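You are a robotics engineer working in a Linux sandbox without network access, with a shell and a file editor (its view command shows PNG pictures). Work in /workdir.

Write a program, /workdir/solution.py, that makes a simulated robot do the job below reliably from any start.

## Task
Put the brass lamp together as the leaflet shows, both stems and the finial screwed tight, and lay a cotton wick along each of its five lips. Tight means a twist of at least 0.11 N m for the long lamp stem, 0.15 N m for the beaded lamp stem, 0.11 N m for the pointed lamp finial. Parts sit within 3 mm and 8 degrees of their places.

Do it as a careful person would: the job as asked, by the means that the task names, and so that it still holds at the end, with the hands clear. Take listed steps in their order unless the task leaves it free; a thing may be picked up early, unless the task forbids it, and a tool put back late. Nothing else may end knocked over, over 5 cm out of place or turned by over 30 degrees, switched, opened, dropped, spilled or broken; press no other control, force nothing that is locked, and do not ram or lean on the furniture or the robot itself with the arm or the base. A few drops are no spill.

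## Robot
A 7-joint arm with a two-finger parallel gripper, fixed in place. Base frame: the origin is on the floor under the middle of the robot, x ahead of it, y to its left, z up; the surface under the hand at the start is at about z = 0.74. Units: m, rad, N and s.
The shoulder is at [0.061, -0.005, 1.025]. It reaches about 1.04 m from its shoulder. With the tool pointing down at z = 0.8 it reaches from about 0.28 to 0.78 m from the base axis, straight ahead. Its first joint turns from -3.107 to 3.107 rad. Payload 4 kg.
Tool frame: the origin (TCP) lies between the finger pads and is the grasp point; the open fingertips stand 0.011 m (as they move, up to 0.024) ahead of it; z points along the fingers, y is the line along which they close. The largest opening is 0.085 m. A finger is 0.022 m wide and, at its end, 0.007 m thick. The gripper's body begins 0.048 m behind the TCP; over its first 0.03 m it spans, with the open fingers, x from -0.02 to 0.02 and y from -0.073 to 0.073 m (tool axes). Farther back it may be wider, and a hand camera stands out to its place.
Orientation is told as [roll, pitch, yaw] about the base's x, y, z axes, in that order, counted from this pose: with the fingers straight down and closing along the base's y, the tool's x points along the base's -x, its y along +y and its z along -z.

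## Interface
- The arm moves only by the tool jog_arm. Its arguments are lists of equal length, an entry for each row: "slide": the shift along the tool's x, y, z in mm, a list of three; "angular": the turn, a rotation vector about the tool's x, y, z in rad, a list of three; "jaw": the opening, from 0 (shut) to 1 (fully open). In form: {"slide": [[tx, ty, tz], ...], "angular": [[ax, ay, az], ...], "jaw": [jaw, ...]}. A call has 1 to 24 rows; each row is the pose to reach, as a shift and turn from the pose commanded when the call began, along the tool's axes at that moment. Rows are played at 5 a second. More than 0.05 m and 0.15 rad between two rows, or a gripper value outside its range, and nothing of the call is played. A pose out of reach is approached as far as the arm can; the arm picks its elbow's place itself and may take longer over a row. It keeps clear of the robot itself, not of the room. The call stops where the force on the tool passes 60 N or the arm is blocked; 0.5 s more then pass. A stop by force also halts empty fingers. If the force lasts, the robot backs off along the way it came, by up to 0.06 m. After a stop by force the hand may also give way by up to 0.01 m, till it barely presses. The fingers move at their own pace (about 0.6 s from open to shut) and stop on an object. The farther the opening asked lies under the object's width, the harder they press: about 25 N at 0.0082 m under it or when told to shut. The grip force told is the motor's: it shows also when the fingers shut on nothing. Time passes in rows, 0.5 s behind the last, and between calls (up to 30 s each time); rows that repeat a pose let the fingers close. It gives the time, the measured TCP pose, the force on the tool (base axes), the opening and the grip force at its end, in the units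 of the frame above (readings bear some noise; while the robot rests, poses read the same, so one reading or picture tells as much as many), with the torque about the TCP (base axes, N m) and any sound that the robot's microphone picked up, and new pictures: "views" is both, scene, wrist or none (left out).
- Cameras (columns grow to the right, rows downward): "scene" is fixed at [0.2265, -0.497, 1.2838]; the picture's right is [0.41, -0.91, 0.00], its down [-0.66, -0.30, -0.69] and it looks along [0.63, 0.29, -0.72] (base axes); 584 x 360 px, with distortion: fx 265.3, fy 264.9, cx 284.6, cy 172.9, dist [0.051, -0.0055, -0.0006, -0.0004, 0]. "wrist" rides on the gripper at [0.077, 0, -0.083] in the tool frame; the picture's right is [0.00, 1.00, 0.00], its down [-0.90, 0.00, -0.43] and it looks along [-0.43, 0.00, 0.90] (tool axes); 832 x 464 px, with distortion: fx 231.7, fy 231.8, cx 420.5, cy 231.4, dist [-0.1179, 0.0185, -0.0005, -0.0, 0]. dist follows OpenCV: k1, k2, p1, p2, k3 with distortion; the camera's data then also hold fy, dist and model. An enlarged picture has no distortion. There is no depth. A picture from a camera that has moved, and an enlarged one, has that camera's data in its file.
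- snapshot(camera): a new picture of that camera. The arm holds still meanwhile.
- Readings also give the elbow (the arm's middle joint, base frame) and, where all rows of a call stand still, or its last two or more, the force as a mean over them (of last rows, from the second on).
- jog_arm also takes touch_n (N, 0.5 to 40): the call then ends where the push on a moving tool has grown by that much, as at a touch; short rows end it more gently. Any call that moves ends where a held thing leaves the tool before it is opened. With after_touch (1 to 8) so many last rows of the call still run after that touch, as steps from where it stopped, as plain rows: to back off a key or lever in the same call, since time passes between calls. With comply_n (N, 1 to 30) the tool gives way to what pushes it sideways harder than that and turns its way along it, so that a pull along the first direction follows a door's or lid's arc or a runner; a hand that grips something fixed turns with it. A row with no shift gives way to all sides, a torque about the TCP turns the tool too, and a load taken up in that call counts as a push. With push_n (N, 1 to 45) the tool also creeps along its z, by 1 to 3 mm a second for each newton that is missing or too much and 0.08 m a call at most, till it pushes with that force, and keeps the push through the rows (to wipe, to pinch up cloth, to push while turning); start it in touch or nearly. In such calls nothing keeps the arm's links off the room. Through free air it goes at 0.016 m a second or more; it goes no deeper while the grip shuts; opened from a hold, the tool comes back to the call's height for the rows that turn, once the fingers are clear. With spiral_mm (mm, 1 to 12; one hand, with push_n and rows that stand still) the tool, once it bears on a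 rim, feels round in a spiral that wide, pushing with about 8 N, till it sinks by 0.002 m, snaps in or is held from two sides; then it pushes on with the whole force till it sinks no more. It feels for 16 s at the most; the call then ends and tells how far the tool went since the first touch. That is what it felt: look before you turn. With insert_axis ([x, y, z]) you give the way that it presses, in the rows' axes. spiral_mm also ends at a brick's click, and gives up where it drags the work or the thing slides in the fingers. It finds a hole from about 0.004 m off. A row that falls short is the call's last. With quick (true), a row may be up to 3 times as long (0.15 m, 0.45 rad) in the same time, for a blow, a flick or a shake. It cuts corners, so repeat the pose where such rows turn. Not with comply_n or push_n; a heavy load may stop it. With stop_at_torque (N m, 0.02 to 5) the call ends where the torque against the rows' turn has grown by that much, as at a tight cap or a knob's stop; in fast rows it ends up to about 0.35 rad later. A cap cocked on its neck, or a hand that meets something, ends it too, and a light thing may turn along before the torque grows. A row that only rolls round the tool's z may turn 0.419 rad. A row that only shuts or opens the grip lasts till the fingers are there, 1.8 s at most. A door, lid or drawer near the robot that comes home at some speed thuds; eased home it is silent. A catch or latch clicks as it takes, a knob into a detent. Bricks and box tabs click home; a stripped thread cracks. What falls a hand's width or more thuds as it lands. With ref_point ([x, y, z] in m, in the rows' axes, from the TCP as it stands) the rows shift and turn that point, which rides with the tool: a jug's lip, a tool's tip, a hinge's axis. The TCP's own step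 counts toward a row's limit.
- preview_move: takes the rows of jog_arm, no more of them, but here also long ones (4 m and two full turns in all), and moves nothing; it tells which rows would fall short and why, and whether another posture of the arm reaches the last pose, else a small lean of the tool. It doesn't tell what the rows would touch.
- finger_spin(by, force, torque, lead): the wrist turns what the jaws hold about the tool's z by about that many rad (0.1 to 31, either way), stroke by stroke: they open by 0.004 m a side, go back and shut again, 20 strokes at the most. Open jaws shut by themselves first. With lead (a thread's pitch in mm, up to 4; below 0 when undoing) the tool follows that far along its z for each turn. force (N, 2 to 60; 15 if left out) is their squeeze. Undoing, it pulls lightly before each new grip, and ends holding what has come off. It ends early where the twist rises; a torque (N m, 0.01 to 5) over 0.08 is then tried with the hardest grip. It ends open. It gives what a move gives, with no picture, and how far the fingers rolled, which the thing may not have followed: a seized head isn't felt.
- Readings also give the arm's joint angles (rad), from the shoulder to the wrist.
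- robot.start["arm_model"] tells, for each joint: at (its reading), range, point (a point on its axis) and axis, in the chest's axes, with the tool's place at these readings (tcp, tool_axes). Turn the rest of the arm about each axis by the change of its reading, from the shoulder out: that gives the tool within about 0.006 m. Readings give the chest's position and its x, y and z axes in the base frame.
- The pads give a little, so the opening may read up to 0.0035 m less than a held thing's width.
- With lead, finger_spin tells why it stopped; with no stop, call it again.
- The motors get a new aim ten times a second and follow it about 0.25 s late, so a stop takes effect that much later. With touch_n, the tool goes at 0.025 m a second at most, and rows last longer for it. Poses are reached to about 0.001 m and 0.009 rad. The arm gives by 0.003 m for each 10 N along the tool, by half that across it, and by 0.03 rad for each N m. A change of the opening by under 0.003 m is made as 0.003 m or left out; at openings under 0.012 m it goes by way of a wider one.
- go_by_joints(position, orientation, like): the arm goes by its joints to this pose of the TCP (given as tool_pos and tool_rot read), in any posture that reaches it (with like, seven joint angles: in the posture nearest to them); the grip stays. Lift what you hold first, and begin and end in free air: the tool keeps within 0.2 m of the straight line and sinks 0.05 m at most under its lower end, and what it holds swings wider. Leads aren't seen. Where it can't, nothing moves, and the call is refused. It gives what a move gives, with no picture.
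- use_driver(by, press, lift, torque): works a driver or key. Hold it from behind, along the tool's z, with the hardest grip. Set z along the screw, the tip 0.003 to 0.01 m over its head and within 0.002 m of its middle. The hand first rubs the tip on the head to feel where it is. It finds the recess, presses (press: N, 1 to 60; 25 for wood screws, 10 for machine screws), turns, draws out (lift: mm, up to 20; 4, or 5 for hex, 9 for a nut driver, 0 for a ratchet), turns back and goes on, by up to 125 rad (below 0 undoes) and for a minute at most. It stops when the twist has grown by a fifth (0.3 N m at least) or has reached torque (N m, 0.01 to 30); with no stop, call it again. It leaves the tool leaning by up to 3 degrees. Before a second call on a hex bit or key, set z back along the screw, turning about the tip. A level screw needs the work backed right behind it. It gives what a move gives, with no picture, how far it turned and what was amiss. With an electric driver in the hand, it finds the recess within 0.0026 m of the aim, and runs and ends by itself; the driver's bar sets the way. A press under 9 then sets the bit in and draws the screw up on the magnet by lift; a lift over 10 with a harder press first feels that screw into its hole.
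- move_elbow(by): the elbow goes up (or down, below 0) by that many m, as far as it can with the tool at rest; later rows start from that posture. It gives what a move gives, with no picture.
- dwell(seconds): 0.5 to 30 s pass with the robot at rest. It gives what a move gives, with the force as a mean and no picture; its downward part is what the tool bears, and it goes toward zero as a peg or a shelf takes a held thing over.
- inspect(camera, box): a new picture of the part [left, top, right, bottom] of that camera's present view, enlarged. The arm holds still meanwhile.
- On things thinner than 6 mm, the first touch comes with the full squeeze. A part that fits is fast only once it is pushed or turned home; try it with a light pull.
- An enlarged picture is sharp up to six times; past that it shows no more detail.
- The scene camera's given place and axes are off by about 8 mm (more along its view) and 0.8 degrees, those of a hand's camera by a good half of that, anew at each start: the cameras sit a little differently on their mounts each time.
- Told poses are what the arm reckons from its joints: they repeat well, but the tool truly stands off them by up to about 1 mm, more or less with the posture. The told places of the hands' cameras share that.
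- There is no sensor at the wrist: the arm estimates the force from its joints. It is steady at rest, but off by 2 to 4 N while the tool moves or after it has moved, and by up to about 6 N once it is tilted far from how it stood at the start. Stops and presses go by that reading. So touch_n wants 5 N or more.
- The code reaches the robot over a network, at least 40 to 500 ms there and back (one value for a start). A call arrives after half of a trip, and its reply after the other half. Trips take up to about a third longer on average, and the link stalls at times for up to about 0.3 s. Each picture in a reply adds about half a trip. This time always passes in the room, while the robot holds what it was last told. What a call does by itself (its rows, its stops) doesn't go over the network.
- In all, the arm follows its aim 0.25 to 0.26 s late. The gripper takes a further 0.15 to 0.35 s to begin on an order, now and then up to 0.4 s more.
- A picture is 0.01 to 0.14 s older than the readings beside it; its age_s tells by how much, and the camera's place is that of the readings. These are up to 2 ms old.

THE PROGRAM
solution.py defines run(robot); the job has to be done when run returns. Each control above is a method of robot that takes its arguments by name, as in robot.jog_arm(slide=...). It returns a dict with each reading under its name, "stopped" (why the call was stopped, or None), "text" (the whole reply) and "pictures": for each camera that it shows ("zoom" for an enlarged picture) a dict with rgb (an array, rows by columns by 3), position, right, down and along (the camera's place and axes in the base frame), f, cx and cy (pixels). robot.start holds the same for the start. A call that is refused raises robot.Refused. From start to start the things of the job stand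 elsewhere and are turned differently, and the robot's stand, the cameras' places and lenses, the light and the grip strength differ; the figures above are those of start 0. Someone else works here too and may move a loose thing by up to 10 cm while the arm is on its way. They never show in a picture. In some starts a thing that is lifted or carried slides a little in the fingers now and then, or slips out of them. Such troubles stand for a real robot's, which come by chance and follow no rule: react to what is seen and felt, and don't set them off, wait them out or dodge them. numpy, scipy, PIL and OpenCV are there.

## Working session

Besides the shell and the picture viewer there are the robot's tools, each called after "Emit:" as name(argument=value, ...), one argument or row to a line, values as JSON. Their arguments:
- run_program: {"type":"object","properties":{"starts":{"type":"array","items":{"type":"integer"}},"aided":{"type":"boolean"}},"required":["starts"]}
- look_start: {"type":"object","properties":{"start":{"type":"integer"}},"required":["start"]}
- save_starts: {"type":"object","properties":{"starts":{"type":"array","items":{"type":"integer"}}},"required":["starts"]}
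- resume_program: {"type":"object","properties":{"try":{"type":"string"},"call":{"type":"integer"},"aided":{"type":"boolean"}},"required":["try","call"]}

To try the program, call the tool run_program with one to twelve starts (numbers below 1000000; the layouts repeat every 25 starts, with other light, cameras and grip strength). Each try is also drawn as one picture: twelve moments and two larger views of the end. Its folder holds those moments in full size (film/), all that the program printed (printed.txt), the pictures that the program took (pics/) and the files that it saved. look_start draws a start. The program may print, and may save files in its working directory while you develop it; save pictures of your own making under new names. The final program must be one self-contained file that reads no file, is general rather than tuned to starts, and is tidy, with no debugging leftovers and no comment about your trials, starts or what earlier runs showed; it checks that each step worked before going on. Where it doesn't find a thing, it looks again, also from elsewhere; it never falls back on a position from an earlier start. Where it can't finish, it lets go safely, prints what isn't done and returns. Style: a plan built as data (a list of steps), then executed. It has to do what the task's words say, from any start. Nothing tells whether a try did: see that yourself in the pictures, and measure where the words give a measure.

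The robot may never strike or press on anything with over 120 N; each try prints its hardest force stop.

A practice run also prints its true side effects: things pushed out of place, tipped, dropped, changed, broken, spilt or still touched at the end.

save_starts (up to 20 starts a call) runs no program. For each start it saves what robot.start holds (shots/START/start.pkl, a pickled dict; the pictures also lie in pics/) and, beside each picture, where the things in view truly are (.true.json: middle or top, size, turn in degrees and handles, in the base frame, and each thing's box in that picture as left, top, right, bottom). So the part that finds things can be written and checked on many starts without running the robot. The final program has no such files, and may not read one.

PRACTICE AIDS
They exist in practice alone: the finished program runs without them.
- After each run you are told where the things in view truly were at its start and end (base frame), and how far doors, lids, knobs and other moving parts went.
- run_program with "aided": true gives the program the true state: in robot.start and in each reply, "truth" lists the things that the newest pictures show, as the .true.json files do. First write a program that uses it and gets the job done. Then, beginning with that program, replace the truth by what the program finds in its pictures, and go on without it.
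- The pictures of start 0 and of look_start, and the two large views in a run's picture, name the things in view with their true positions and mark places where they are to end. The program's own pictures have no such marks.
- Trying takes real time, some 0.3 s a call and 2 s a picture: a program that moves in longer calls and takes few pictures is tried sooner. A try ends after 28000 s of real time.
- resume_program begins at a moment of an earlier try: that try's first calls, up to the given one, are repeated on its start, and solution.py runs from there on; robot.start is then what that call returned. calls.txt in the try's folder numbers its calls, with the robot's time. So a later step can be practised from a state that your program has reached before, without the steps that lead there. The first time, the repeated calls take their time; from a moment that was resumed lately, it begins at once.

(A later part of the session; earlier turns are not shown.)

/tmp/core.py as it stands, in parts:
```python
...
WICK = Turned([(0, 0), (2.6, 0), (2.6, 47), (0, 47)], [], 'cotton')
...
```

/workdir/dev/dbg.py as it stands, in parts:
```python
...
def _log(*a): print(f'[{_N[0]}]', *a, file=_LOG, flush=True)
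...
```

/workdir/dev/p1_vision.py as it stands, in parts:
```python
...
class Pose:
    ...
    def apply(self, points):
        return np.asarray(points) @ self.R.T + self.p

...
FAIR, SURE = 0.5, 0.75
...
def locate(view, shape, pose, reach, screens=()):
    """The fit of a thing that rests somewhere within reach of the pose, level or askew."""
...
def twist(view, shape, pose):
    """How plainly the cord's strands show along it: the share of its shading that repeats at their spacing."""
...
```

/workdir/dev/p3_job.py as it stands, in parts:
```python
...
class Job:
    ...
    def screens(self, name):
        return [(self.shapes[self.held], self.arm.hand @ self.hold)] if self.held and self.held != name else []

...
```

```bash
cd /workdir && cat dev/p3_job.py
```

```text
# ---------------------------------------------------------------- the job

Part = namedtuple('Part', 'shape seat thread grip width')
PARTS = {
    'long stem': Part(LONG_STEM, seat=42 * MM, thread=3.7 * MM, grip=56 * MM, width=30 * MM),
    'ring': Part(RING, seat=110 * MM, thread=0, grip=22 * MM, width=56 * MM),
    'beaded stem': Part(BEADED_STEM, seat=126 * MM, thread=3.7 * MM, grip=63 * MM, width=28 * MM),
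    'dish': Part(DISH, seat=182 * MM, thread=0, grip=31 * MM, width=23 * MM),
    'bowl': Part(BOWL, seat=200 * MM, thread=0, grip=40 * MM, width=23 * MM),
    'finial': Part(FINIAL, seat=226 * MM, thread=7 * MM, grip=38 * MM, width=27 * MM),
}
PITCH = 1.25
STATIONS = [(0.58, 0.0, 0.0), (0.56, -0.25, 0.0), (0.56, 0.25, 0.0), (0.40, 0.0, 0.0), (0.55, -0.1, 1.4), (0.55, 0.1, -1.4),
            (0.38, -0.3, 0.7), (0.38, 0.3, -0.7)]
YAWS = np.arange(36) * np.pi / 18
LIP_SLOPE = 0.17
LIP_MIDDLE = np.array([39.3, 0, 12.3]) * MM


def hand_spheres(opening):
    """Middles (tool frame) and radii of spheres that cover the gripper and its camera."""
    side, tip = opening / 2 / MM, finger_reach(opening) / MM
    half = [(0, side + 2, tip - 11, 11), (0, side + 5, 0, 13), (0, side + 10, -20, 18), (0, side + 16, -40, 22),
            (0, 48, -65, 26), (77, 25, -90, 28)]
    spheres = np.array(half + [(x, -y, z, r) for x, y, z, r in half]
                       + [(0, 0, -95, 45), (0, 0, -150, 50), (0, 0, -220, 50), (45, 0, -100, 30)]) * MM
    return spheres[:, :3], spheres[:, 3]


def box_round(shape, pose, margin):
    """Points that take in the shape at the pose, with a margin."""
    points = pose.apply(np.vstack(shape.patches))
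    return np.vstack([points + margin * heading(k * np.pi / 2) for k in range(4)])


class Job:
    def __init__(self, robot):
        self.robot, self.arm = robot, Arm(robot)
        self.shapes = {'lamp': Stack([(FOOT, Pose([0, 0, 0]))]), **{name: part.shape for name, part in PARTS.items()}}
        self.shapes.update({f'wick {k + 1}': WICK for k in range(5)})
        self.places = {}
        self.held, self.hold = None, None

    # ---- getting about

    def obstacles(self, *but):
        clouds = [pose.apply(np.vstack(self.shapes[name].patches)) for name, pose in self.places.items() if name not in but]
        return np.vstack(clouds + [[[0, 0, 0]]])

    def choose(self, hands, opening, *but):
        """The hand pose that best suits the arm and keeps clear of the things around."""
        arm, points = self.arm, cKDTree(self.obstacles(*but))
        middles, radii = hand_spheres(opening)

        def cost(hand):
            room = np.min(points.query(hand.apply(middles))[0] - radii)
            wrist = arm.wrist_angle(hand)
            return (100 * max(0.03 - room, 0) + 300 * max(arm.stretch(hand) - WRIST_REACH, 0) + 5 * max(abs(wrist) - 2.5, 0)
                    + 0.1 * abs(wrist) + 0.05 * abs(wrist - arm.wrist_angle(arm.hand)) + 2 * np.arccos(-hand.axis[2]))

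        return min(hands, key=cost)

    def travel(self, goal, opening=None):
        """Up, across over everything on the way, and down to the goal."""
        arm = self.arm
        middles, radii = hand_spheres(arm.opening)
        ends = [arm.hand, goal]
        hang = max(np.max(radii - (middles @ hand.R.T)[:, 2]) for hand in ends)
        if self.held:
            load = self.hold.apply(np.vstack(self.shapes[self.held].patches))
            hang = max(hang, *(-np.min((load @ hand.R.T)[:, 2]) for hand in ends))
        points, way = self.obstacles(), flat(goal.p - arm.hand.p)
        nearest = arm.hand.p + np.clip((points - arm.hand.p) @ way / (way @ way + 1e-9), 0, 1)[:, None] * way
        near = np.linalg.norm((points - nearest)[:, :2], axis=1) < 0.15
        level = np.max(points[near, 2], initial=TABLE + 0.112) + 0.02 + hang
        above = [arm.drawn_in(hand.shifted(UP * max(level - hand.p[2], 0))) for hand in ends]
        arm.go(*above, goal, opening=opening)

    # ---- finding things

    def survey(self, *wanted):
        """Looks over the table, from one station after another, until the wanted things are found."""
        arm = self.arm
        for x, y, swing in STATIONS:
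            station = np.array([x, y, TABLE + 0.35])
            self.travel(hand_pose(station, arm.bearing(station) + np.pi + swing))
            wide = arm.look()
            for colour in {self.shapes[name].colour for name in wanted}:
                for points in blobs(wide, colour):
                    self.identify(wide, points, colour)
            if all(name in self.places for name in wanted):
                return
        raise Trouble('not found: ' + ', '.join(name for name in wanted if name not in self.places))

    def identify(self, wide, points, colour):
        """Takes a closer look at a patch of colour that is not accounted for, and notes what lies there."""
        missing = {shape: name for name, shape in self.shapes.items()
                   if shape.colour == colour and name not in self.places and name != self.held}.values()
        known = [(self.shapes[name], pose) for name, pose in self.places.items()]
        if not missing or np.linalg.norm(points.mean(0)[:2]) > 1.0 or screened(points, wide.camera.p, known).mean() > 0.6:
            return
        view = self.arm.zoom(np.vstack([points + 20 * MM * heading(k * np.pi / 2) for k in range(4)]))
        ranked = sorted(((score, name, pose) for name in missing for score, pose in guesses(view, self.shapes[name], points)),
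                        key=lambda guess: -guess[0])
        fits = []
        for score, name, pose in ranked[:4]:
            if score > max(0.45, ranked[0][0] - 0.2):
                found = locate(view, self.shapes[name], pose, 4 * MM)
                fits.append(((found.quality - 0.35) * found.count, name, found))
        for _, name, found in sorted(fits, key=lambda entry: -entry[0]):
            middle = found.pose.apply(self.shapes[name].middle)
            apart = all(np.linalg.norm(flat(pose.apply(self.shapes[other].middle) - middle))
                        > 0.7 * (self.shapes[other].radius + self.shapes[name].radius) + 3 * MM for other, pose in self.places.items())
            if found.quality > FAIR and apart and name not in self.places:
                self.places[name] = found.pose

    def screens(self, name):
        return [(self.shapes[self.held], self.arm.hand @ self.hold)] if self.held and self.held != name else []

    def sight(self, name, reach=15 * MM):
        """Measures anew where the thing is, from where the hand stands; forgets it if it is no longer there."""
        shape, pose = self.shapes[name], self.places[name]
        view = self.arm.zoom(box_round(shape, pose, reach))
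        found = locate(view, shape, pose, reach, self.screens(name))
        if found.quality < FAIR:
            del self.places[name]
            raise Trouble(f'the {name} is not where it was')
        self.places[name] = found.pose
        return view

    def place_of(self, name):
        if name not in self.places:
            self.survey(name)
        return self.places[name]

    def look_around(self):
        try:
            self.survey('lamp', *PARTS)
        except Trouble as trouble:
            print(trouble)

    def calibrate_camera(self):
        """Finds how the hand camera sits on its mount, from pictures of the foot taken all round it."""
        arm, views = self.arm, []
        for ahead, left, up, wrist, lean in [(0, 0.1, 0.23, 2.0, 0), (0, -0.1, 0.23, 2.0, 0), (0, 0, 0.16, 2.0, 0),
                                             (0, 0, 0.16, 0.7, 0), (0, 0, 0.16, -0.7, 0), (0, 0, 0.16, -2.0, 0),
                                             (0, 0.06, 0.17, -1.6, -0.35), (0, -0.06, 0.17, -1.6, 0.35),
                                             (-0.06, 0, 0.17, -1.6, 0.35j), (0, -0.05, 0.16, -1.6, 0)]:
            position = self.place_of('lamp').p + [ahead, left, up]
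            self.travel(hand_pose(position, arm.bearing(position) + np.pi + wrist, [lean.real, -lean.imag, 0]))
            view = self.sight('lamp')
            views.append((view, self.places['lamp']))
        pose = Pose(np.median([own.p for _, own in views], axis=0))
        for _ in range(3):
            arm.mount, pose = calibrate(views, FOOT, pose, arm.mount)
            for view, _ in views:
                view.camera = view.told @ arm.mount
            views = [(view, fit([view], FOOT, pose, [4 * MM] * 3 + [0.003, 0.003, 0]).pose) for view, _ in views]
        if max(np.linalg.norm(flat(own.p - pose.p)) for _, own in views) > 1 * MM:
            arm.mount = Pose([0, 0, 0])
            raise Trouble('the pictures of the foot do not agree')
        self.places['lamp'], self.table = pose, pose.p[2]

    # ---- taking and holding

    def grips(self, name):
        """The hand poses that can take the standing part."""
        part, pose = PARTS[name], self.places[name]
        lean = turn_vector(turn_onto(UP, pose.axis))
        for yaw in YAWS:
            hand = hand_pose(pose.apply(part.grip * UP), yaw, lean)
            for pitch in np.arange(0, 0.5, 0.04) if part.shape.height > 50 * MM else [0]:
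                for side in (1, -1):
                    yield hand @ Pose([0, 0, 0], turn([0, side * pitch, 0]))

    def take(self, name):
        arm, part = self.arm, PARTS[name]
        opening = min(part.width + 20 * MM, FULL_OPENING)
        pose = self.place_of(name)
        if pose.tilt > 0.6:
            raise Trouble(f'the {name} has fallen over')
        grip = pose.inverse() @ self.choose(self.grips(name), opening, name)
        clear = part.shape.height - part.grip + 40 * MM
        self.travel(arm.drawn_in((pose @ grip).shifted(UP * (clear + 30 * MM))), opening)
        self.sight(name, 25 * MM)
        hand = self.choose(self.grips(name), opening, name)
        arm.go(hand.shifted(self.places[name].axis * clear))
        self.sight(name, 8 * MM)
        hand = min(self.grips(name), key=lambda other: np.linalg.norm(other.R - hand.R))
        rise = self.places[name].axis * clear
        arm.settle(hand.shifted(rise))
        if arm.feel(-rise, 10, pace=5 * MM):
            raise Trouble(f'the fingers met something on their way to the {name}')
        arm.settle(hand)
        arm.jaws(0)
        if abs(arm.width - part.width) > 4 * MM:
            arm.jaws(opening)
            raise Trouble(f'the fingers did not close on the {name}')
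        self.held, self.hold = name, arm.hand.inverse() @ self.places.pop(name)
        arm.go(arm.hand.shifted(UP * 30 * MM), pace=0.01)
        self.check_hold()

    def check_hold(self):
        """Measures how the held thing sits in the fingers."""
        arm, shape = self.arm, self.shapes[self.held]
        pose = arm.hand @ self.hold
        view = arm.zoom(box_round(shape, pose, 8 * MM))
        spread = [4 * MM, 0.3 * MM, 4 * MM, 0.005, 0.1, 0.03]
        slides = [(0, 0)] + [(x, z) for z in (0, 4, 8, 12) for x in (0, -4, 4)][1:]
        found = best_of(fit([view], shape, pose.shifted(arm.hand.R @ [x * MM, 0, z * MM]), spread, axes=arm.hand.R)
                        for x, z in slides)
        if found.quality < FAIR:
            raise Trouble(f'the {self.held} is not seen in the fingers')
        self.hold = arm.hand.inverse() @ found.pose

    # ---- building

    def sight_lamp(self):
        """Measures anew where the top of the lamp stands."""
        lamp, pose = self.shapes['lamp'], self.places['lamp']
        view = self.arm.zoom(box_round(lamp, pose, 5 * MM))
        spread, top = [3 * MM, 3 * MM, 0.3 * MM, 0.002, 0.002, 0.1], lamp.height * UP
        swings = sorted(np.arange(-0.6, 0.62, 0.06), key=abs) if lamp.period else [0]
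        found = best_of(fit([view], lamp, pose @ Pose([0, 0, 0], turn(swing * UP)), spread, 2 * MM, self.screens('lamp'), top)
                        for swing in swings)
        if found.quality < FAIR:
            del self.places['lamp']
            raise Trouble('the lamp is not where it was')
        self.places['lamp'] = Pose(flat(found.pose.apply(top)) + self.table * UP, turn(found.pose.yaw * UP))
        return view

    def put_on(self, name):
        """Lowers the held part over the stud until it rests on its seat or on the start of its thread."""
        arm, part, stud = self.arm, PARTS[name], self.shapes['lamp'].height

        def hand_for(yaw, height):
            return Pose(self.places['lamp'].p + height * UP, turn(yaw * UP)) @ self.hold.inverse()

        def aside(hand):
            return hand.shifted(-75 * MM * unit(flat(hand.R[:, 0])))

        valley = arm.bearing(self.place_of('lamp').p)
        yaws = valley + np.arange(5) * BOWL.period if part.shape.period else YAWS
        hands = [aside(hand_for(yaw, stud + 25 * MM)) for yaw in yaws]
        yaw = yaws[hands.index(self.choose(hands, arm.width))]
        self.travel(aside(hand_for(yaw, stud + 25 * MM)))
        self.sight_lamp()
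        self.check_hold()
        arm.go(hand_for(yaw, stud + 25 * MM), hand_for(yaw, stud + 8 * MM), pace=0.02)
        self.check_hold()
        arm.settle(hand_for(yaw, stud + 2 * MM), self.hold.p)
        arm.feel(UP * (part.seat + part.thread - stud - 7 * MM), 6, pace=1.5 * MM)
        left = (arm.hand @ self.hold).p[2] - self.table - part.seat - part.thread
        if abs(left) > 2 * MM:
            arm.go(arm.hand.shifted(UP * (stud - part.seat + 10 * MM)), pace=0.01)
            raise Trouble(f'the {name} stops {left / MM:.1f} mm above where it should')
        return yaw

    def add_to_lamp(self, name, yaw):
        part = PARTS[name]
        members = self.shapes['lamp'].members + [(part.shape, Pose(part.seat * UP, turn(yaw * UP)))]
        self.shapes['lamp'], self.places['lamp'] = Stack(members), Pose(self.places['lamp'].p)
        del self.shapes[name]

    def let_go(self, opening):
        self.arm.jaws(opening)
        self.held = None

    def rise_clear(self):
        arm = self.arm
        arm.go(arm.hand.shifted(UP * max(self.table + self.shapes['lamp'].height + 35 * MM - arm.hand.p[2], 0)), pace=0.015)

    def slide_on(self, name):
        if self.held != name:
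            self.take(name)
        yaw = self.put_on(name)
        self.let_go(PARTS[name].width + 14 * MM)
        self.add_to_lamp(name, yaw)
        self.rise_clear()

    def screw_on(self, name, torque):
        arm, part = self.arm, PARTS[name]
        if self.held != name:
            self.take(name)
        self.put_on(name)
        self.let_go(part.width + 10 * MM)
        arm.settle(hand_pose(self.places['lamp'].p + UP * (part.seat + part.thread + part.grip), yaw_and_lean(arm.hand)[0]))
        rolled = 0
        for _ in range(4):
            reply = arm.note(self.robot.finger_spin(by=24, force=15, torque=torque, lead=PITCH))
            rolled += reply['fingers rolled']
            if reply['stopped']:
                break
        arm.aim, arm.opening = arm.hand, arm.width
        self.add_to_lamp(name, 0)
        self.rise_clear()

    # ---- wicks

    def wick_grip(self, name, end, pitch, roll):
        """The hand that pinches one end of the wick with a corner of its fingertips, its camera on that side."""
        pose = self.places[name]
        along = unit(flat(pose.axis * end))
        frame = Pose(pose.apply(WICK.middle) + pose.axis * end * 19 * MM - 2.8 * MM * UP, np.c_[along, np.cross(along, UP), -UP])
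        return frame @ Pose([0, 0, 0], turn([roll, 0, 0]) @ turn([0, -pitch, 0])) @ Pose([-11 * MM, 0, -finger_reach(5 * MM)])

    def lip(self, number):
        """The frame of a lip's wick: its middle, with x outward along it."""
        _, bowl = next(member for member in self.shapes['lamp'].members if member[0] is BOWL)
        return (self.places['lamp'] @ bowl @ Pose([0, 0, 0], turn(UP * BOWL.period * number))
                @ Pose(LIP_MIDDLE, turn([0, -LIP_SLOPE, 0])))

    def over_lip(self, number, hold):
        """The hand that holds the wick in line with the lip, its fingertips just clear of the bowl's rim."""
        lip, along = self.lip(number), hold.axis * np.sign(hold.axis[0])
        R = lip.R @ np.diag([1, -1, -1]) @ turn_onto(along, np.array([1.0, 0, 0]))
        hand = Pose(lip.p - R @ hold.apply(WICK.middle), R)
        tip = hand.apply([4 * MM, 0, finger_reach(5 * MM)])
        return hand.shifted(UP * (self.table + PARTS['bowl'].seat + 18 * MM - tip[2]))

    def take_wick(self, number):
        arm, opening = self.arm, 16 * MM
        wicks = [name for name, shape in self.shapes.items() if shape is WICK]
        if not all(name in self.places for name in wicks):
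            self.survey(*wicks)
        points = cKDTree(self.obstacles(*wicks))
        middles, radii = hand_spheres(opening)

        def cost(choice):
            name, _, pitch, roll = choice
            hand = self.wick_grip(*choice)
            laying = self.over_lip(number, hand.inverse() @ self.places[name]).shifted(20 * MM * UP)
            room = np.min(points.query(hand.apply(middles))[0] - radii)
            strain = sum(max(arm.stretch(pose) - WRIST_REACH, 0) for pose in (hand, laying))
            return (100 * max(0.02 - room, 0) + 300 * strain + 5 * max(abs(arm.wrist_angle(hand)) - 2.6, 0)
                    + abs(pitch - LIP_SLOPE) + 4 * abs(roll) - 5 * np.linalg.norm(flat(self.places[name].p)))

        name, end, pitch, roll = min(itertools.product(wicks, (1, -1), np.arange(0.1, 0.56, 0.07), np.arange(-4, 5) * 0.04), key=cost)
        outward = self.places[name].axis * end

        def grip():
            return self.wick_grip(name, np.sign(self.places[name].axis @ outward), pitch, roll)

        self.travel(arm.drawn_in(grip().shifted(70 * MM * UP)), opening)
        self.sight(name, 15 * MM)
        arm.go(grip().shifted(15 * MM * UP), pace=0.02)
        self.sight(name, 5 * MM)
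        arm.settle(grip().shifted(7 * MM * UP))
        if arm.feel(-7 * MM * UP, 6, pace=1.5 * MM):
            arm.move(arm.hand.shifted(0.5 * MM * UP))
        arm.jaws(0)
        if not 2 * MM < arm.width < 8 * MM:
            arm.jaws(opening)
            raise Trouble('the fingers did not close on the wick')
        self.held, self.hold = name, arm.hand.inverse() @ self.places.pop(name)
        arm.go(arm.hand.shifted(UP * 20 * MM), pace=0.01)
        arm.zoom(box_round(WICK, arm.hand @ self.hold, 8 * MM))

    def lay_wick(self, number):
        arm = self.arm
        if not self.held:
            self.take_wick(number)
        self.travel(arm.drawn_in(self.over_lip(number, self.hold).shifted(85 * MM * UP)))
        self.sight_lamp()
        hand = self.over_lip(number, self.hold)
        arm.go(hand.shifted(25 * MM * UP), hand.shifted(6 * MM * UP), pace=0.02)
        arm.zoom(box_round(WICK, arm.hand @ self.hold, 8 * MM))
        arm.settle(hand.shifted(5 * MM * UP), self.hold.apply(WICK.middle))
        if arm.feel(-5 * MM * UP, 6, pace=1.5 * MM):
            arm.move(arm.hand.shifted(0.5 * MM * UP))
        del self.shapes[self.held]
        self.let_go(12 * MM)
        arm.go(hand.shifted(25 * MM * UP), pace=0.01)
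        arm.go(arm.drawn_in(hand.shifted(85 * MM * UP)), opening=0.05)
        self.check_wick(number)

    def check_wick(self, number):
        lip = self.lip(number)
        pose = lip @ Pose([-WICK.height / 2, 0, 0], turn([0, np.pi / 2, 0]))
        view = self.arm.zoom(box_round(WICK, pose, 15 * MM))
        start = overlap(view, WICK, pose, 8 * MM)[1]
        found = fit([view], WICK, start, [4 * MM, 4 * MM, 0.5 * MM, 0, 0.02, 0.1], axes=lip.R)
        off = lip.inverse() @ found.pose
        print('wick', number, found.quality, off.apply(WICK.middle) * 1000, off.axis * 57.3)


PLAN = [
    ('find the parts', Job.look_around, ()),
    ('calibrate the camera', Job.calibrate_camera, ()),
    ('screw the long stem onto the foot', Job.screw_on, ('long stem', 0.28)),
    ('slide the ring on', Job.slide_on, ('ring',)),
    ('screw the beaded stem on', Job.screw_on, ('beaded stem', 0.3)),
    ('slide the dish on', Job.slide_on, ('dish',)),
    ('slide the bowl on', Job.slide_on, ('bowl',)),
    ('screw the finial on', Job.screw_on, ('finial', 0.28)),
    *((f'lay a wick along lip {k + 1}', Job.lay_wick, (lip,)) for k, lip in enumerate((2, 3, 1, 4, 0))),
]


def run(robot):
    job = Job(robot)
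    for k, (text, step, arguments) in enumerate(PLAN):
        for _ in range(2):
            try:
                step(job, *arguments)
                break
            except Trouble as trouble:
                print(f'{text}: {trouble}')
        else:
            print('Not done: ' + '; '.join(text for text, _, _ in PLAN[k:]))
            return
```

```bash
cd /workdir && cat dev/dbg.py dev/build.py dev/mkresume.py dev/tools.py; cat dev/mont.py 2>/dev/null || cat mont.py
```

```text
# ================= DEBUG TAIL (not part of the final program)
import time as _time, pickle as _pickle, sys as _sys
np.set_printoptions(suppress=True, precision=2, linewidth=200)
_LOG = open('dbg.txt', 'w'); _N = [0]; _TRUTH = {}; _JOB = [None]; _VIEWS = []
_NAMES = {'lamp': 'lamp foot', 'long stem': 'long lamp stem', 'ring': 'lamp ring', 'beaded stem': 'beaded lamp stem', 'dish': 'round drip dish', 'bowl': 'star oil bowl', 'finial': 'pointed lamp finial'}
def _log(*a): print(f'[{_N[0]}]', *a, file=_LOG, flush=True)
def _shape_name(s): return next((k for k, v in globals().items() if v is s and k.isupper()), 'LAMP%d' % len(getattr(s, 'members', [])))
class _Spy:
    def __init__(self, robot): self._r = robot; self.start = robot.start; self.Refused = robot.Refused
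    def __getattr__(self, n):
        f = getattr(self._r, n)
        def g(**k):
            r = f(**k); _N[0] += 1
            if n in ('snapshot', 'inspect'):
                _TRUTH.clear(); _TRUTH['all'] = r.get('truth', [])
            if r.get('stopped') or n == 'finger_spin' or 'out of reach' in r['text'] or 'sound' in r['text']:
                _log(n, 'STOP', str(r.get('stopped'))[:70], {a: r[a] for a in r if a in ('t', 'tool_pos', 'width', 'wrist_force', 'fingers rolled', 'strokes', 'sound', 'sounds')}, 'REACH' if 'out of reach' in r['text'] else '')
            return r
        return g
def _draw(view, shape, pose, screens=()):
    im = view.rgb.copy(); p, px, n = outline(view, shape, pose, screens)
    if len(p):
        sp = max(1.5, (0.35 if shape.colour == 'brass' else 1.2) * MM * view.scale(pose.p)); d, w = view.edges(px, n, sp, shape.colour)
        for q, dd, ww in zip(px, d, w): cv2.circle(im, (int(q[0] * 16), int(q[1] * 16)), 20, (0, 255, 255) if abs(dd) < sp / 2 and ww > 0.3 else (255, 0, 255), -1, cv2.LINE_AA, 4)
    return im
_fit0 = fit; _FITS = []
def fit(views, shape, pose, spread, search=2 * MM, screens=(), *a, **k):
    f = _fit0(views, shape, pose, spread, search, screens, *a, **k); _FITS.append((f, views[0], shape, screens)); return f
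def _report(tag):
    if not _FITS: return
    f, view, shape, screens = max(_FITS, key=lambda e: (e[0].quality - 0.35) * e[0].count); n = len(_FITS); _FITS.clear()
    mid = f.pose.apply(UP * shape.height / 2) if not isinstance(shape, Stack) else f.pose.apply(UP * 0.025)
    T = [t for t in _TRUTH.get('all', []) if 'centre' in t]
    t = min(T, key=lambda t: np.linalg.norm(mid - t['centre'])) if T else None
    _log(f'{tag} {_shape_name(shape)} q{f.quality:.2f} n{f.count} x{n}', f.pose.p * 1000, 'tilt %.1f' % np.degrees(f.pose.tilt), *((t['name'].split()[-1], (mid - t['centre']) * 1000, t.get('tilt')) if t else ()))
    cv2.imwrite(f'd{_N[0]:03d}_{tag}.jpg', _draw(view, shape, f.pose, screens)[::-1, ::-1, ::-1])
def _wrap(cls, name, after=None):
    f = getattr(cls, name)
    def g(self, *a, **k):
        _FITS.clear()
        try: return f(self, *a, **k)
        except Trouble as e: _log('TROUBLE', name, e); raise
        finally:
            _report(name)
            if after: after(self)
    setattr(cls, name, g)
for _n in ('identify', 'sight', 'sight_lamp', 'sight_wick', 'identify_wick', 'check_seated', 'check_wick'):
    if hasattr(Job, _n): _wrap(Job, _n)
_wrap(Job, 'check_hold', lambda j: j.held and _log('   hold', j.hold.p * 1000, 'axis', j.hold.axis * 57.3, 'w', j.arm.width))
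_settle0 = Arm.settle
def _settle(self, goal, *a):
    n = _N[0]; _settle0(self, goal, *a); m = self.hand.inverse() @ goal
    if np.linalg.norm(m.p) > 0.7 * MM: _log('settle', _N[0] - n, m.p * 1000, turn_vector(m.R) * 57.3)
Arm.settle = _settle
def _state(job): return dict(shapes={k: ([(_shape_name(s), p.p, p.R) for s, p in v.members] if isinstance(v, Stack) else _shape_name(v)) for k, v in job.shapes.items()}, places={k: (v.p, v.R) for k, v in job.places.items()}, mount=(job.arm.mount.p, job.arm.mount.R), table=getattr(job, 'table', None), call=_N[0], start={k: v for k, v in job.robot.start.items() if k != 'truth'})
def _step(k, text, step):
    def g(job, *a):
        _JOB[0] = job; _log('=====', k, text, 't', job.arm.reply['t'], 'cpu %.0f' % _time.process_time())
        if not job.held: _pickle.dump(_state(job), open(f'state{k}.pkl', 'wb'))
        try: step(job, *a)
        except Trouble as e: _log('TROUBLE', text, e); raise
        if k == 1: _log('mount', job.arm.mount.p * 1000, turn_vector(job.arm.mount.R) * 57.3, job.places['lamp'].p * 1000)
        if k == 0: _log({n: (p.p * 1000).round().tolist() for n, p in job.places.items()})
        _pickle.dump(_state(job), open(f'state{k + 1}.pkl', 'wb'))
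    return g
PLAN = [(t, _step(k, t, s), a) for k, (t, s, a) in enumerate(PLAN)]
_run0 = run
def run(robot): _run0(_Spy(robot)); _log('END')
_jaws0 = Arm.jaws
def _jaws(self, o):
    _jaws0(self, o); _log('   jaws %.1f -> %.1f' % (o * 1000, self.width * 1000), self.hand.p * 1000)
Arm.jaws = _jaws
import sys, os
D='/workdir/dev/'
def source(names): return ''.join(open(D+n+'.py').read() for n in names if os.path.exists(D+n+'.py'))
CORE=['p1_vision','p1b_parts','p2_arm','p3_job']
def module():
    import types
    open('/tmp/core.py','w').write(source(CORE)); m=types.ModuleType('V'); exec(compile(source(CORE),'/tmp/core.py','exec'),m.__dict__); return m
if __name__=='__main__':
    open('/workdir/solution.py','w').write(source(CORE+sys.argv[1:])); compile(open('/workdir/solution.py').read(),'s','exec')
import sys, pickle, base64, zlib
run, k = sys.argv[1], int(sys.argv[2])
st = pickle.load(open(f'/workdir/runs/{run}/state{k}.pkl', 'rb')); st['start']['pictures'].pop('scene', None)
w = st['start']['pictures']['wrist']; w['rgb'] = w['rgb'][::8, ::8].repeat(8, 0).repeat(8, 1)
print('call', st['call'])
open('/workdir/dev/resume.py', 'w').write(f'''
import base64 as _b64, zlib as _zl
_ST = _pickle.loads(_zl.decompress(_b64.b64decode({base64.b64encode(zlib.compress(pickle.dumps(st)))!r})))
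PLAN = PLAN[{k}:]; _N[0] = _ST['call']; _init0 = Job.__init__
def _init(self, robot):
    now = robot.start; robot.start = _ST['start']; _init0(self, robot); a = self.arm
    a.note(now if 'tool_pos' in now else robot.dwell(seconds=0.5)); a.aim, a.opening = a.hand, min(a.width, FULL_OPENING); a.mount = Pose(*_ST['mount']); self.table = _ST['table']
    self.shapes = {{k: Stack([(globals()[s], Pose(p, R)) for s, p, R in v]) if isinstance(v, list) else globals()[v] for k, v in _ST['shapes'].items()}}
    self.places = {{k: Pose(*v) for k, v in _ST['places'].items()}}
Job.__init__ = _init
''')
import sys, pickle; sys.path.insert(0, '/workdir/dev')
import numpy as np, cv2
np.set_printoptions(suppress=True, precision=3, linewidth=170)
def hand_of(r, V):
    return V.Pose(r['tool_pos'], V.Rotation.from_euler('xyz', r['tool_rot']).as_matrix() @ V.FINGERS_DOWN)
def draw(V, view, items, crop=None, screens=()):
    im = view.rgb.copy()
    if crop:
        c = view.project(items[0][1].apply([0, 0, items[0][0].height / 2])); s = crop[1]
        M = np.array([[s, 0, crop[0] / 2 - s * c[0]], [0, s, crop[0] / 2 - s * c[1]]]); im = cv2.warpAffine(im, M, (crop[0], crop[0]), flags=cv2.INTER_CUBIC)
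    else: M = np.array([[1., 0, 0], [0, 1, 0]])
    for shape, pose in items:
        p, px, n = V.outline(view, shape, pose, screens)
        if not len(p): continue
        d, w = view.edges(px, n, 2.0)
        for q, dd, ww in zip(px @ M[:, :2].T + M[:, 2], d, w):
            cv2.circle(im, (int(q[0] * 16), int(q[1] * 16)), 16, (0, 255, 255) if abs(dd) < 0.9 and ww > 0.3 else (255, 0, 255), -1, cv2.LINE_AA, 4)
    return im[::-1, ::-1].copy()
def mont(ims, cols, out='/tmp/a.png', sc=1.0, labels=None):
    h = max(i.shape[0] for i in ims); w = max(i.shape[1] for i in ims)
    M = np.zeros((-(-len(ims) // cols) * h, cols * w, 3), np.uint8)
    for k, im in enumerate(ims):
        im = im.copy()
        if labels: cv2.putText(im, str(labels[k]), (3, 16), 0, 0.55, (0, 255, 0), 2)
        M[k // cols * h:k // cols * h + im.shape[0], k % cols * w:k % cols * w + im.shape[1]] = im
    if sc != 1: M = cv2.resize(M, None, fx=sc, fy=sc, interpolation=cv2.INTER_AREA)
    cv2.imwrite(out, M[:, :, ::-1])
def run_views(V, run, kind='*', grey=(1, 1, 1)):
    import glob, json
    out = {}
    for f in sorted(glob.glob(f'/workdir/runs/{run}/pics/*_{kind}.json')):
        if 'true' in f or 'scene' in f: continue
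        j = json.load(open(f)); j['rgb'] = cv2.imread(f.replace('.json', '.png'))[:, :, ::-1]; out[int(f.split('/')[-1][:3])] = j
    return out
import sys, cv2, numpy as np
# usage: mont.py out cols scale files...
out, cols, sc = sys.argv[1], int(sys.argv[2]), float(sys.argv[3])
files = sys.argv[4:]
flip = False
if files[0] == '-r': flip = True; files = files[1:]
ims = []
for f in files:
    im = cv2.imread(f)
    if flip: im = im[::-1, ::-1].copy()
    im = cv2.resize(im, None, fx=sc, fy=sc, interpolation=cv2.INTER_AREA if sc < 1 else cv2.INTER_CUBIC)
    cv2.putText(im, '/'.join(f.split('/')[-3:]).replace('/pics', ''), (3, 13), 0, 0.45, (255, 255, 0), 1)
    ims.append(im)
h = max(i.shape[0] for i in ims); w = max(i.shape[1] for i in ims)
rows = -(-len(ims) // cols)
M = np.zeros((rows * h, cols * w, 3), np.uint8)
for k, im in enumerate(ims):
    M[k // cols * h:k // cols * h + im.shape[0], k % cols * w:k % cols * w + im.shape[1]] = im
cv2.imwrite(out, M)
```

View /workdir/start0/pics/000_scene.png

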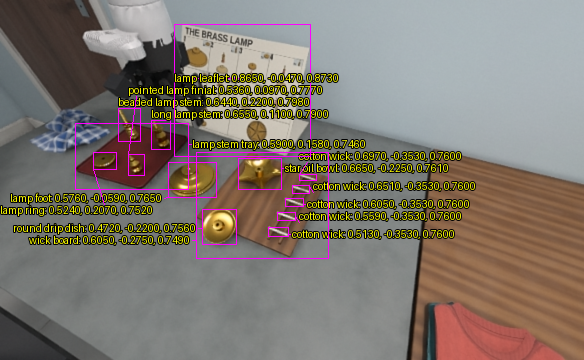

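View /workdir/start0/pics/000_wrist.png

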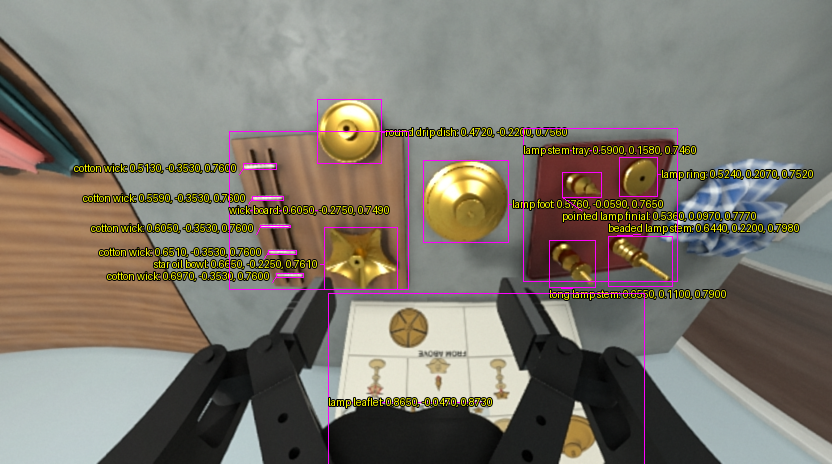

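```bash
cd /workdir && ls runs/019_start10 | head -40; cut -c1-220 runs/019_start10/dbg.txt | head -60; ls runs/018_start10 runs/017_start10 | head -100; nproc; free -g
```

```text
calls.txt
d173_sight.jpg
d175_sight.jpg
d184_check_hold.jpg
d186_sight_lamp.jpg
d187_check_hold.jpg
d189_check_hold.jpg
d204_identify.jpg
d205_identify.jpg
d206_identify.jpg
d210_identify.jpg
d211_identify.jpg
d212_identify.jpg
d215_sight.jpg
d217_sight.jpg
d226_sight_lamp.jpg
d235_check_wick.jpg
d237_sight.jpg
d241_identify.jpg
d244_sight.jpg
dbg.txt
film
film.png
pics
printed.txt
solution.py
state7.pkl
state8.pkl
state9.pkl
[171] ===== 7 screw the finial on t 452.1 cpu 1
[173] sight FINIAL q0.90 n143 x2 [527.77 113.45 743.62] tilt 0.3 finial [-0.27 -0.7  -0.38] 0
[175] sight FINIAL q0.97 n137 x2 [527.99 113.57 743.7 ] tilt 0.3 finial [-0.08 -0.56 -0.3 ] 0
[182]    jaws 0.0 -> 26.0 [528.  113.8 782. ]
[184] check_hold FINIAL q0.76 n136 x1 [528.39 113.48 774.24] tilt 0.2 finial [-0.68 -0.63  0.24] 0
[184]    hold [ 0.11  0.44 38.26] axis [ -0.15   0.18 -57.3 ] w 0.026
[186] sight_lamp LAMP6 q0.85 n361 x1 [583.66 -45.2  738.86] tilt 0.0 foot [-0.34 -0.21 -1.14] 0
[187] check_hold FINIAL q0.68 n135 x12 [508.62 -32.5  996.98] tilt 0.4 finial [-0.5  -0.72 -0.02] 0
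[187]    hold [ 0.05  0.47 38.42] axis [ -0.25   0.18 -57.3 ] w 0.026
[189] check_hold FINIAL q0.70 n136 x12 [583.56 -46.04 980.27] tilt 0.1 finial [-0.4  -0.98  0.27] 0
[189]    hold [ 0.16  0.47 38.23] axis [ -0.23   0.16 -57.3 ] w 0.026
[193] jog_arm STOP stopped in row 7: the force on the tool changed by as much as was aske {'t': 486.5, 'tool_pos': [0.5832, -0.0456, 1.0111], 'wrist_force': [1.0, -3.2, 0.4], 'width': 0.026} 
[194]    jaws 37.0 -> 36.7 [ 584.   -44.9 1010.9]
[198] finger_spin STOP None {'t': 557.1, 'tool_pos': [0.583, -0.0457, 1.0091], 'wrist_force': [0.9, -0.1, -0.2], 'width': 0.0389, 'fingers rolled': 15.882, 'strokes': 6} 
[199] finger_spin STOP None {'t': 616.9, 'tool_pos': [0.5833, -0.046, 1.0077], 'wrist_force': [1.5, -1.6, -1.6], 'width': 0.0389, 'fingers rolled': 12.566, 'strokes': 5} 
[200] finger_spin STOP the twist at the wrist rose to the torque asked for {'t': 666.2, 'tool_pos': [0.5834, -0.0464, 1.0077], 'wrist_force': [0.9, 0.2, -1.2], 'width': 0.0393, 'fingers rolled': 6.51, 'strokes': 5} 
[201] ===== 8 lay a wick along lip 1 t 668.4 cpu 2
[204] identify WICK q0.81 n73 x1 [771.86 -97.29 755.89] tilt 89.0 leaflet [ -99.81   71.2  -116.71] 0
[205] identify WICK q0.62 n73 x2 [ 777.63 -302.65  757.54] tilt 90.3 wick [78.95 72.84 -2.57] 0
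[206] identify WICK q0.58 n73 x2 [ 698.27 -375.18  758.26] tilt 91.1 wick [-0.62  0.3  -2.18] 0
[210] identify WICK q0.86 n73 x1 [ 697.77 -374.24  759.9 ] tilt 90.9 wick [-1.    1.24 -0.48] 0
[211] identify WICK q0.82 n73 x1 [ 651.94 -376.18  759.35] tilt 90.6 wick [-0.87  1.3  -0.9 ] 0
[212] identify WICK q0.85 n73 x1 [769.13 -20.81 756.31] tilt 88.3 foot [184.26  47.66  -8.  ] 0
[215] sight WICK q0.85 n73 x1 [ 698.21 -375.9   759.87] tilt 91.6 wick [-0.59 -0.42 -0.77] 0
[217] sight WICK q0.84 n73 x1 [ 698.34 -374.43  760.21] tilt 89.5 wick [-0.51  1.05  0.43] 0
[221]    jaws 0.0 -> 5.7 [ 697.1 -338.5  782.9]
[226] sight_lamp LAMP7 q0.79 n539 x3 [583.4  -45.77 738.89] tilt 0.2 foot [-0.54 -0.71 -1.11] 0
[232]    jaws 12.0 -> 12.0 [549.8 -11.7 981.1]
[235] check_wick WICK q0.79 n73 x1 [573.29 -34.59 947.04] tilt 79.8 wick [-0.44  0.38 -0.8 ] 11
[235] ===== 9 lay a wick along lip 2 t 712.5 cpu 4
[237] TROUBLE sight the wick 5 is not where it was
[237] sight WICK q0.45 n73 x2 [773.51 -97.41 755.15] tilt 87.8 leaflet [ -98.17   71.06 -116.97] 0
[237] TROUBLE lay a wick along lip 2 the wick 5 is not where it was
[237] ===== 9 lay a wick along lip 2 t 717.2 cpu 4
[241] identify WICK q0.63 n73 x2 [771.62 -96.92 757.15] tilt 90.3 leaflet [-100.03   71.57 -115.97] 0
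[244] TROUBLE sight the wick 5 is not where it was
[244] sight WICK q0.45 n73 x2 [773.31 -95.98 756.58] tilt 90.2 leaflet [ -98.27   72.51 -116.52] 0
[244] TROUBLE lay a wick along lip 2 the wick 5 is not where it was
[244] END
runs/017_start10:
calls.txt
film
film.png
pics
printed.txt
solution.py
t.txt

runs/018_start10:
calls.txt
film
film.png
pics
printed.txt
solution.py
t.txt
2
               total        used        free      shared  buff/cache   available
Mem:               3           0           3           0           0           3
Swap:              0           0           0
```

```bash
cd /workdir && python3 - <<'E'
import re
p='dev/p3_job.py'; s=open(p).read()
s=s.replace("""            if found.quality > FAIR and apart and name not in self.places:""","""            if believed(view, self.shapes[name], found) and apart and name not in self.places:""")
s=s.replace("""        found = locate(view, shape, pose, reach, self.screens(name))
        if found.quality < FAIR:""","""        found = locate(view, shape, pose, reach, self.screens(name))
        if not believed(view, shape, found):""")
s=s.replace("""        if not missing or np.linalg.norm(points.mean(0)[:2]) > 1.0 or screened""","""        if not missing or not 0.3 < np.linalg.norm(points.mean(0)[:2]) < 0.95 or screened""")
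s=s.replace("""        print('wick', number, found.quality, off.apply(WICK.middle) * 1000, off.axis * 57.3)""","""        _log('wick', number, found.quality, twist(view, WICK, found.pose), off.apply(WICK.middle) * 1000, off.axis * 57.3)""")
open(p,'w').write(s)
p='dev/p1_vision.py'; s=open(p).read()
s+='''

def believed(view, shape, found):
    return found.quality > FAIR and (shape.colour == 'brass' or twist(view, shape, found.pose) > 0.28)
'''
open(p,'w').write(s)
E
python3 dev/build.py dbg
```

```text
(no output)
```

Emit:
run_program(
  starts=[10,0,1,2],
  aided=true,
)

```text
start 10: the program ran to its end; ended at 481 s after 189 calls; force stops 0; side effects: lamp finial is still touched; picture: runs/020_start10/film.png
truly, at the start (base frame, m): lamp foot middle [0.584, -0.045, 0.765], turned -90.0 degrees; lamp ring middle [0.536, 0.224, 0.752], turned 86.0 degrees; round drip dish middle [0.544, -0.261, 0.757], turned -84.0 degrees; star oil bowl middle [0.661, -0.225, 0.761], turned -88.0 degrees; cotton wick middle [0.514, -0.359, 0.76], turned -88.0 degrees; cotton wick middle [0.56, -0.357, 0.76], turned -88.0 degrees; cotton wick middle [0.606, -0.355, 0.76], turned -88.0 degrees; cotton wick middle [0.652, -0.354, 0.76], turned -88.0 degrees; cotton wick middle [0.698, -0.352, 0.76], turned -88.0 degrees; long lamp stem middle [0.648, 0.106, 0.79], turned 86.0 degrees; beaded lamp stem middle [0.656, 0.216, 0.798], turned 86.0 degrees; pointed lamp finial middle [0.528, 0.114, 0.777], turned 86.0 degrees; lamp stem tray middle [0.592, 0.165, 0.746], turned -94.0 degrees; blue napkin middle [0.592, 0.419, 0.754], its own corners [[0.614, 0.45, 0.741], [0.668, 0.398, 0.742], [0.64, 0.367, 0.749], [0.5, 0.501, 0.741]], 33% lying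 open
truly, at the end (base frame, m): lamp foot middle [0.584, -0.044, 0.765], turned -91.0 degrees; lamp ring middle [0.584, -0.044, 0.858], turned 39.0 degrees; round drip dish middle [0.584, -0.045, 0.931], turned -55.0 degrees; star oil bowl middle [0.589, -0.045, 0.953], turned -94.0 degrees; cotton wick middle [0.514, -0.359, 0.76], turned -88.0 degrees; cotton wick middle [0.56, -0.357, 0.76], turned -88.0 degrees; cotton wick middle [0.606, -0.355, 0.76], turned -88.0 degrees; cotton wick middle [0.652, -0.354, 0.76], turned -88.0 degrees; cotton wick middle [0.698, -0.352, 0.76], turned -88.0 degrees; long lamp stem middle [0.584, -0.044, 0.828], turned 78.0 degrees; beaded lamp stem middle [0.584, -0.044, 0.92], turned 57.0 degrees; pointed lamp finial middle [0.509, -0.031, 1.028], turned 65.0 degrees; lamp stem tray middle [0.592, 0.165, 0.746], turned -94.0 degrees; wick board middle [0.603, -0.277, 0.749], turned -88.0 degrees; lamp leaflet middle [0.871, -0.145, 0.873], turned -88.0 degrees
screw the finial on: the finial stops 3.8 mm above where it should
screw the finial on: the finial is not seen in the fingers
Not done: screw the finial on; lay a wick along lip 1; lay a wick along lip 2; lay a wick along lip 3; lay a wick along lip 4; lay a wick along lip 5

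start 0: the program ran to its end; ended at 942 s after 331 calls; force stops 0; side effects: none; picture: runs/020_start0/film.png
truly, at the start (base frame, m): lamp foot middle [0.576, -0.059, 0.765], turned -86.0 degrees; lamp ring middle [0.524, 0.207, 0.752], turned 96.0 degrees; round drip dish middle [0.472, -0.22, 0.756], turned 71.0 degrees; star oil bowl middle [0.665, -0.225, 0.761], turned -90.0 degrees; cotton wick middle [0.513, -0.353, 0.76], turned -90.0 degrees; cotton wick middle [0.559, -0.353, 0.76], turned -90.0 degrees; cotton wick middle [0.605, -0.353, 0.76], turned -90.0 degrees; cotton wick middle [0.651, -0.353, 0.76], turned -90.0 degrees; cotton wick middle [0.697, -0.353, 0.76], turned -90.0 degrees; long lamp stem middle [0.655, 0.11, 0.79], turned 96.0 degrees; beaded lamp stem middle [0.644, 0.22, 0.798], turned 96.0 degrees; pointed lamp finial middle [0.536, 0.097, 0.777], turned 96.0 degrees; wick board middle [0.605, -0.275, 0.749], turned -90.0 degrees; lamp leaflet middle [0.865, -0.047, 0.873], turned -91.0 degrees; lamp stem tray middle [0.59, 0.158, 0.746], turned -84.0 degrees
truly, at the end (base frame, m): lamp foot middle [0.577, -0.059, 0.765], turned -86.0 degrees; lamp ring middle [0.577, -0.059, 0.858], turned 124.0 degrees; round drip dish middle [0.577, -0.06, 0.931], turned 91.0 degrees; star oil bowl middle [0.582, -0.061, 0.953], turned -95.0 degrees; cotton wick middle [0.617, -0.063, 0.952], turned 175.0 degrees; cotton wick middle [0.586, -0.101, 0.952], turned 103.0 degrees; cotton wick middle [0.593, -0.023, 0.952], turned -113.0 degrees; cotton wick middle [0.543, -0.082, 0.952], turned 31.0 degrees; cotton wick middle [0.547, -0.035, 0.952], turned -40.0 degrees; long lamp stem middle [0.577, -0.059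, 0.828], turned 77.0 degrees; beaded lamp stem middle [0.577, -0.059, 0.92], turned 48.0 degrees; pointed lamp finial middle [0.577, -0.059, 0.999], turned -132.0 degrees; lamp leaflet middle [0.865, -0.047, 0.873], turned -91.0 degrees; wick board middle [0.607, -0.276, 0.749], turned -90.0 degrees; lamp stem tray middle [0.59, 0.159, 0.746], turned -84.0 degrees

start 1: the program ran to its end; ended at 387 s after 114 calls; force stops 0; side effects: none; picture: runs/020_start1/film.png
truly, at the start (base frame, m): lamp foot middle [0.57, -0.108, 0.765], turned -178.0 degrees; lamp ring middle [0.619, 0.198, 0.752], turned 87.0 degrees; round drip dish middle [0.542, -0.276, 0.757], turned -18.0 degrees; star oil bowl middle [0.706, -0.274, 0.761], turned -89.0 degrees; cotton wick middle [0.555, -0.403, 0.76], turned -89.0 degrees; cotton wick middle [0.601, -0.403, 0.76], turned -89.0 degrees; cotton wick middle [0.647, -0.402, 0.76], turned -89.0 degrees; cotton wick middle [0.693, -0.402, 0.76], turned -89.0 degrees; cotton wick middle [0.739, -0.401, 0.76], turned -89.0 degrees; long lamp stem middle [0.734, 0.083, 0.79], turned 87.0 degrees; beaded lamp stem middle [0.739, 0.192, 0.798], turned 87.0 degrees; pointed lamp finial middle [0.614, 0.088, 0.777], turned 87.0 degrees; lamp stem tray middle [0.677, 0.14, 0.746], turned -93.0 degrees; blue napkin middle [0.642, 0.369, 0.754], its own corners [[0.664, 0.4, 0.741], [0.718, 0.348, 0.742], [0.69, 0.317, 0.749], [0.55, 0.452, 0.741]], 33% lying open
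truly, at the end (base frame, m): lamp foot middle [0.57, -0.108, 0.765], turned -178.0 degrees; lamp ring middle [0.571, -0.108, 0.858], turned 127.0 degrees; round drip dish middle [0.542, -0.276, 0.757], turned -18.0 degrees; star oil bowl middle [0.706, -0.274, 0.761], turned -89.0 degrees; cotton wick middle [0.555, -0.403, 0.76], turned -89.0 degrees; cotton wick middle [0.601, -0.403, 0.76], turned -89.0 degrees; cotton wick middle [0.647, -0.402, 0.76], turned -89.0 degrees; cotton wick middle [0.693, -0.402, 0.76], turned -89.0 degrees; cotton wick middle [0.739, -0.401, 0.76], turned -89.0 degrees; long lamp stem middle [0.57, -0.108, 0.828], turned 79.0 degrees; beaded lamp stem middle [0.57, -0.108, 0.92], turned 47.0 degrees; pointed lamp finial middle [0.614, 0.088, 0.777], turned 87.0 degrees; wick board middle [0.647, -0.324, 0.749], turned -89.0 degrees; lamp stem tray middle [0.677, 0.14, 0.746], turned -93.0 degrees; lamp leaflet middle [0.926, -0.073, 0.873], turned -91.0 degrees
slide the dish on: the dish has fallen over
slide the dish on: the dish has fallen over
Not done: slide the dish on; slide the bowl on; screw the finial on; lay a wick along lip 1; lay a wick along lip 2; lay a wick along lip 3; lay a wick along lip 4; lay a wick along lip 5

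start 2: the program ran to its end; ended at 965 s after 322 calls; force stops 0; side effects: none; picture: runs/020_start2/film.png
truly, at the start (base frame, m): lamp foot middle [0.642, 0.051, 0.765], turned -88.0 degrees; lamp ring middle [0.614, 0.328, 0.752], turned 87.0 degrees; round drip dish middle [0.558, -0.135, 0.757], turned -64.0 degrees; star oil bowl middle [0.715, -0.125, 0.761], turned -90.0 degrees; cotton wick middle [0.609, -0.253, 0.76], turned -90.0 degrees; long lamp stem middle [0.728, 0.212, 0.79], turned 87.0 degrees; beaded lamp stem middle [0.734, 0.322, 0.798], turned 87.0 degrees; pointed lamp finial middle [0.608, 0.218, 0.777], turned 87.0 degrees
truly, at the end (base frame, m): lamp foot middle [0.642, 0.051, 0.765], turned -88.0 degrees; lamp ring middle [0.642, 0.05, 0.858], turned 47.0 degrees; round drip dish middle [0.642, 0.05, 0.931], turned -50.0 degrees; star oil bowl middle [0.647, 0.05, 0.953], turned -90.0 degrees; cotton wick middle [0.683, 0.05, 0.952], turned -180.0 degrees; cotton wick middle [0.655, 0.011, 0.952], turned 110.0 degrees; cotton wick middle [0.654, 0.089, 0.952], turned -108.0 degrees; cotton wick middle [0.609, 0.025, 0.952], turned 37.0 degrees; cotton wick middle [0.608, 0.074, 0.952], turned -35.0 degrees; long lamp stem middle [0.642, 0.051, 0.828], turned 77.0 degrees; beaded lamp stem middle [0.642, 0.051, 0.92], turned 50.0 degrees; pointed lamp finial middle [0.642, 0.051, 0.999], turned -145.0 degrees; lamp leaflet middle [0.923, 0.052, 0.873], turned -91.0 degrees; lamp stem tray middle [0.671, 0.27, 0.746], turned -93.0 degrees; wick board middle [0.656, -0.175, 0.749], turned -90.0 degrees
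```

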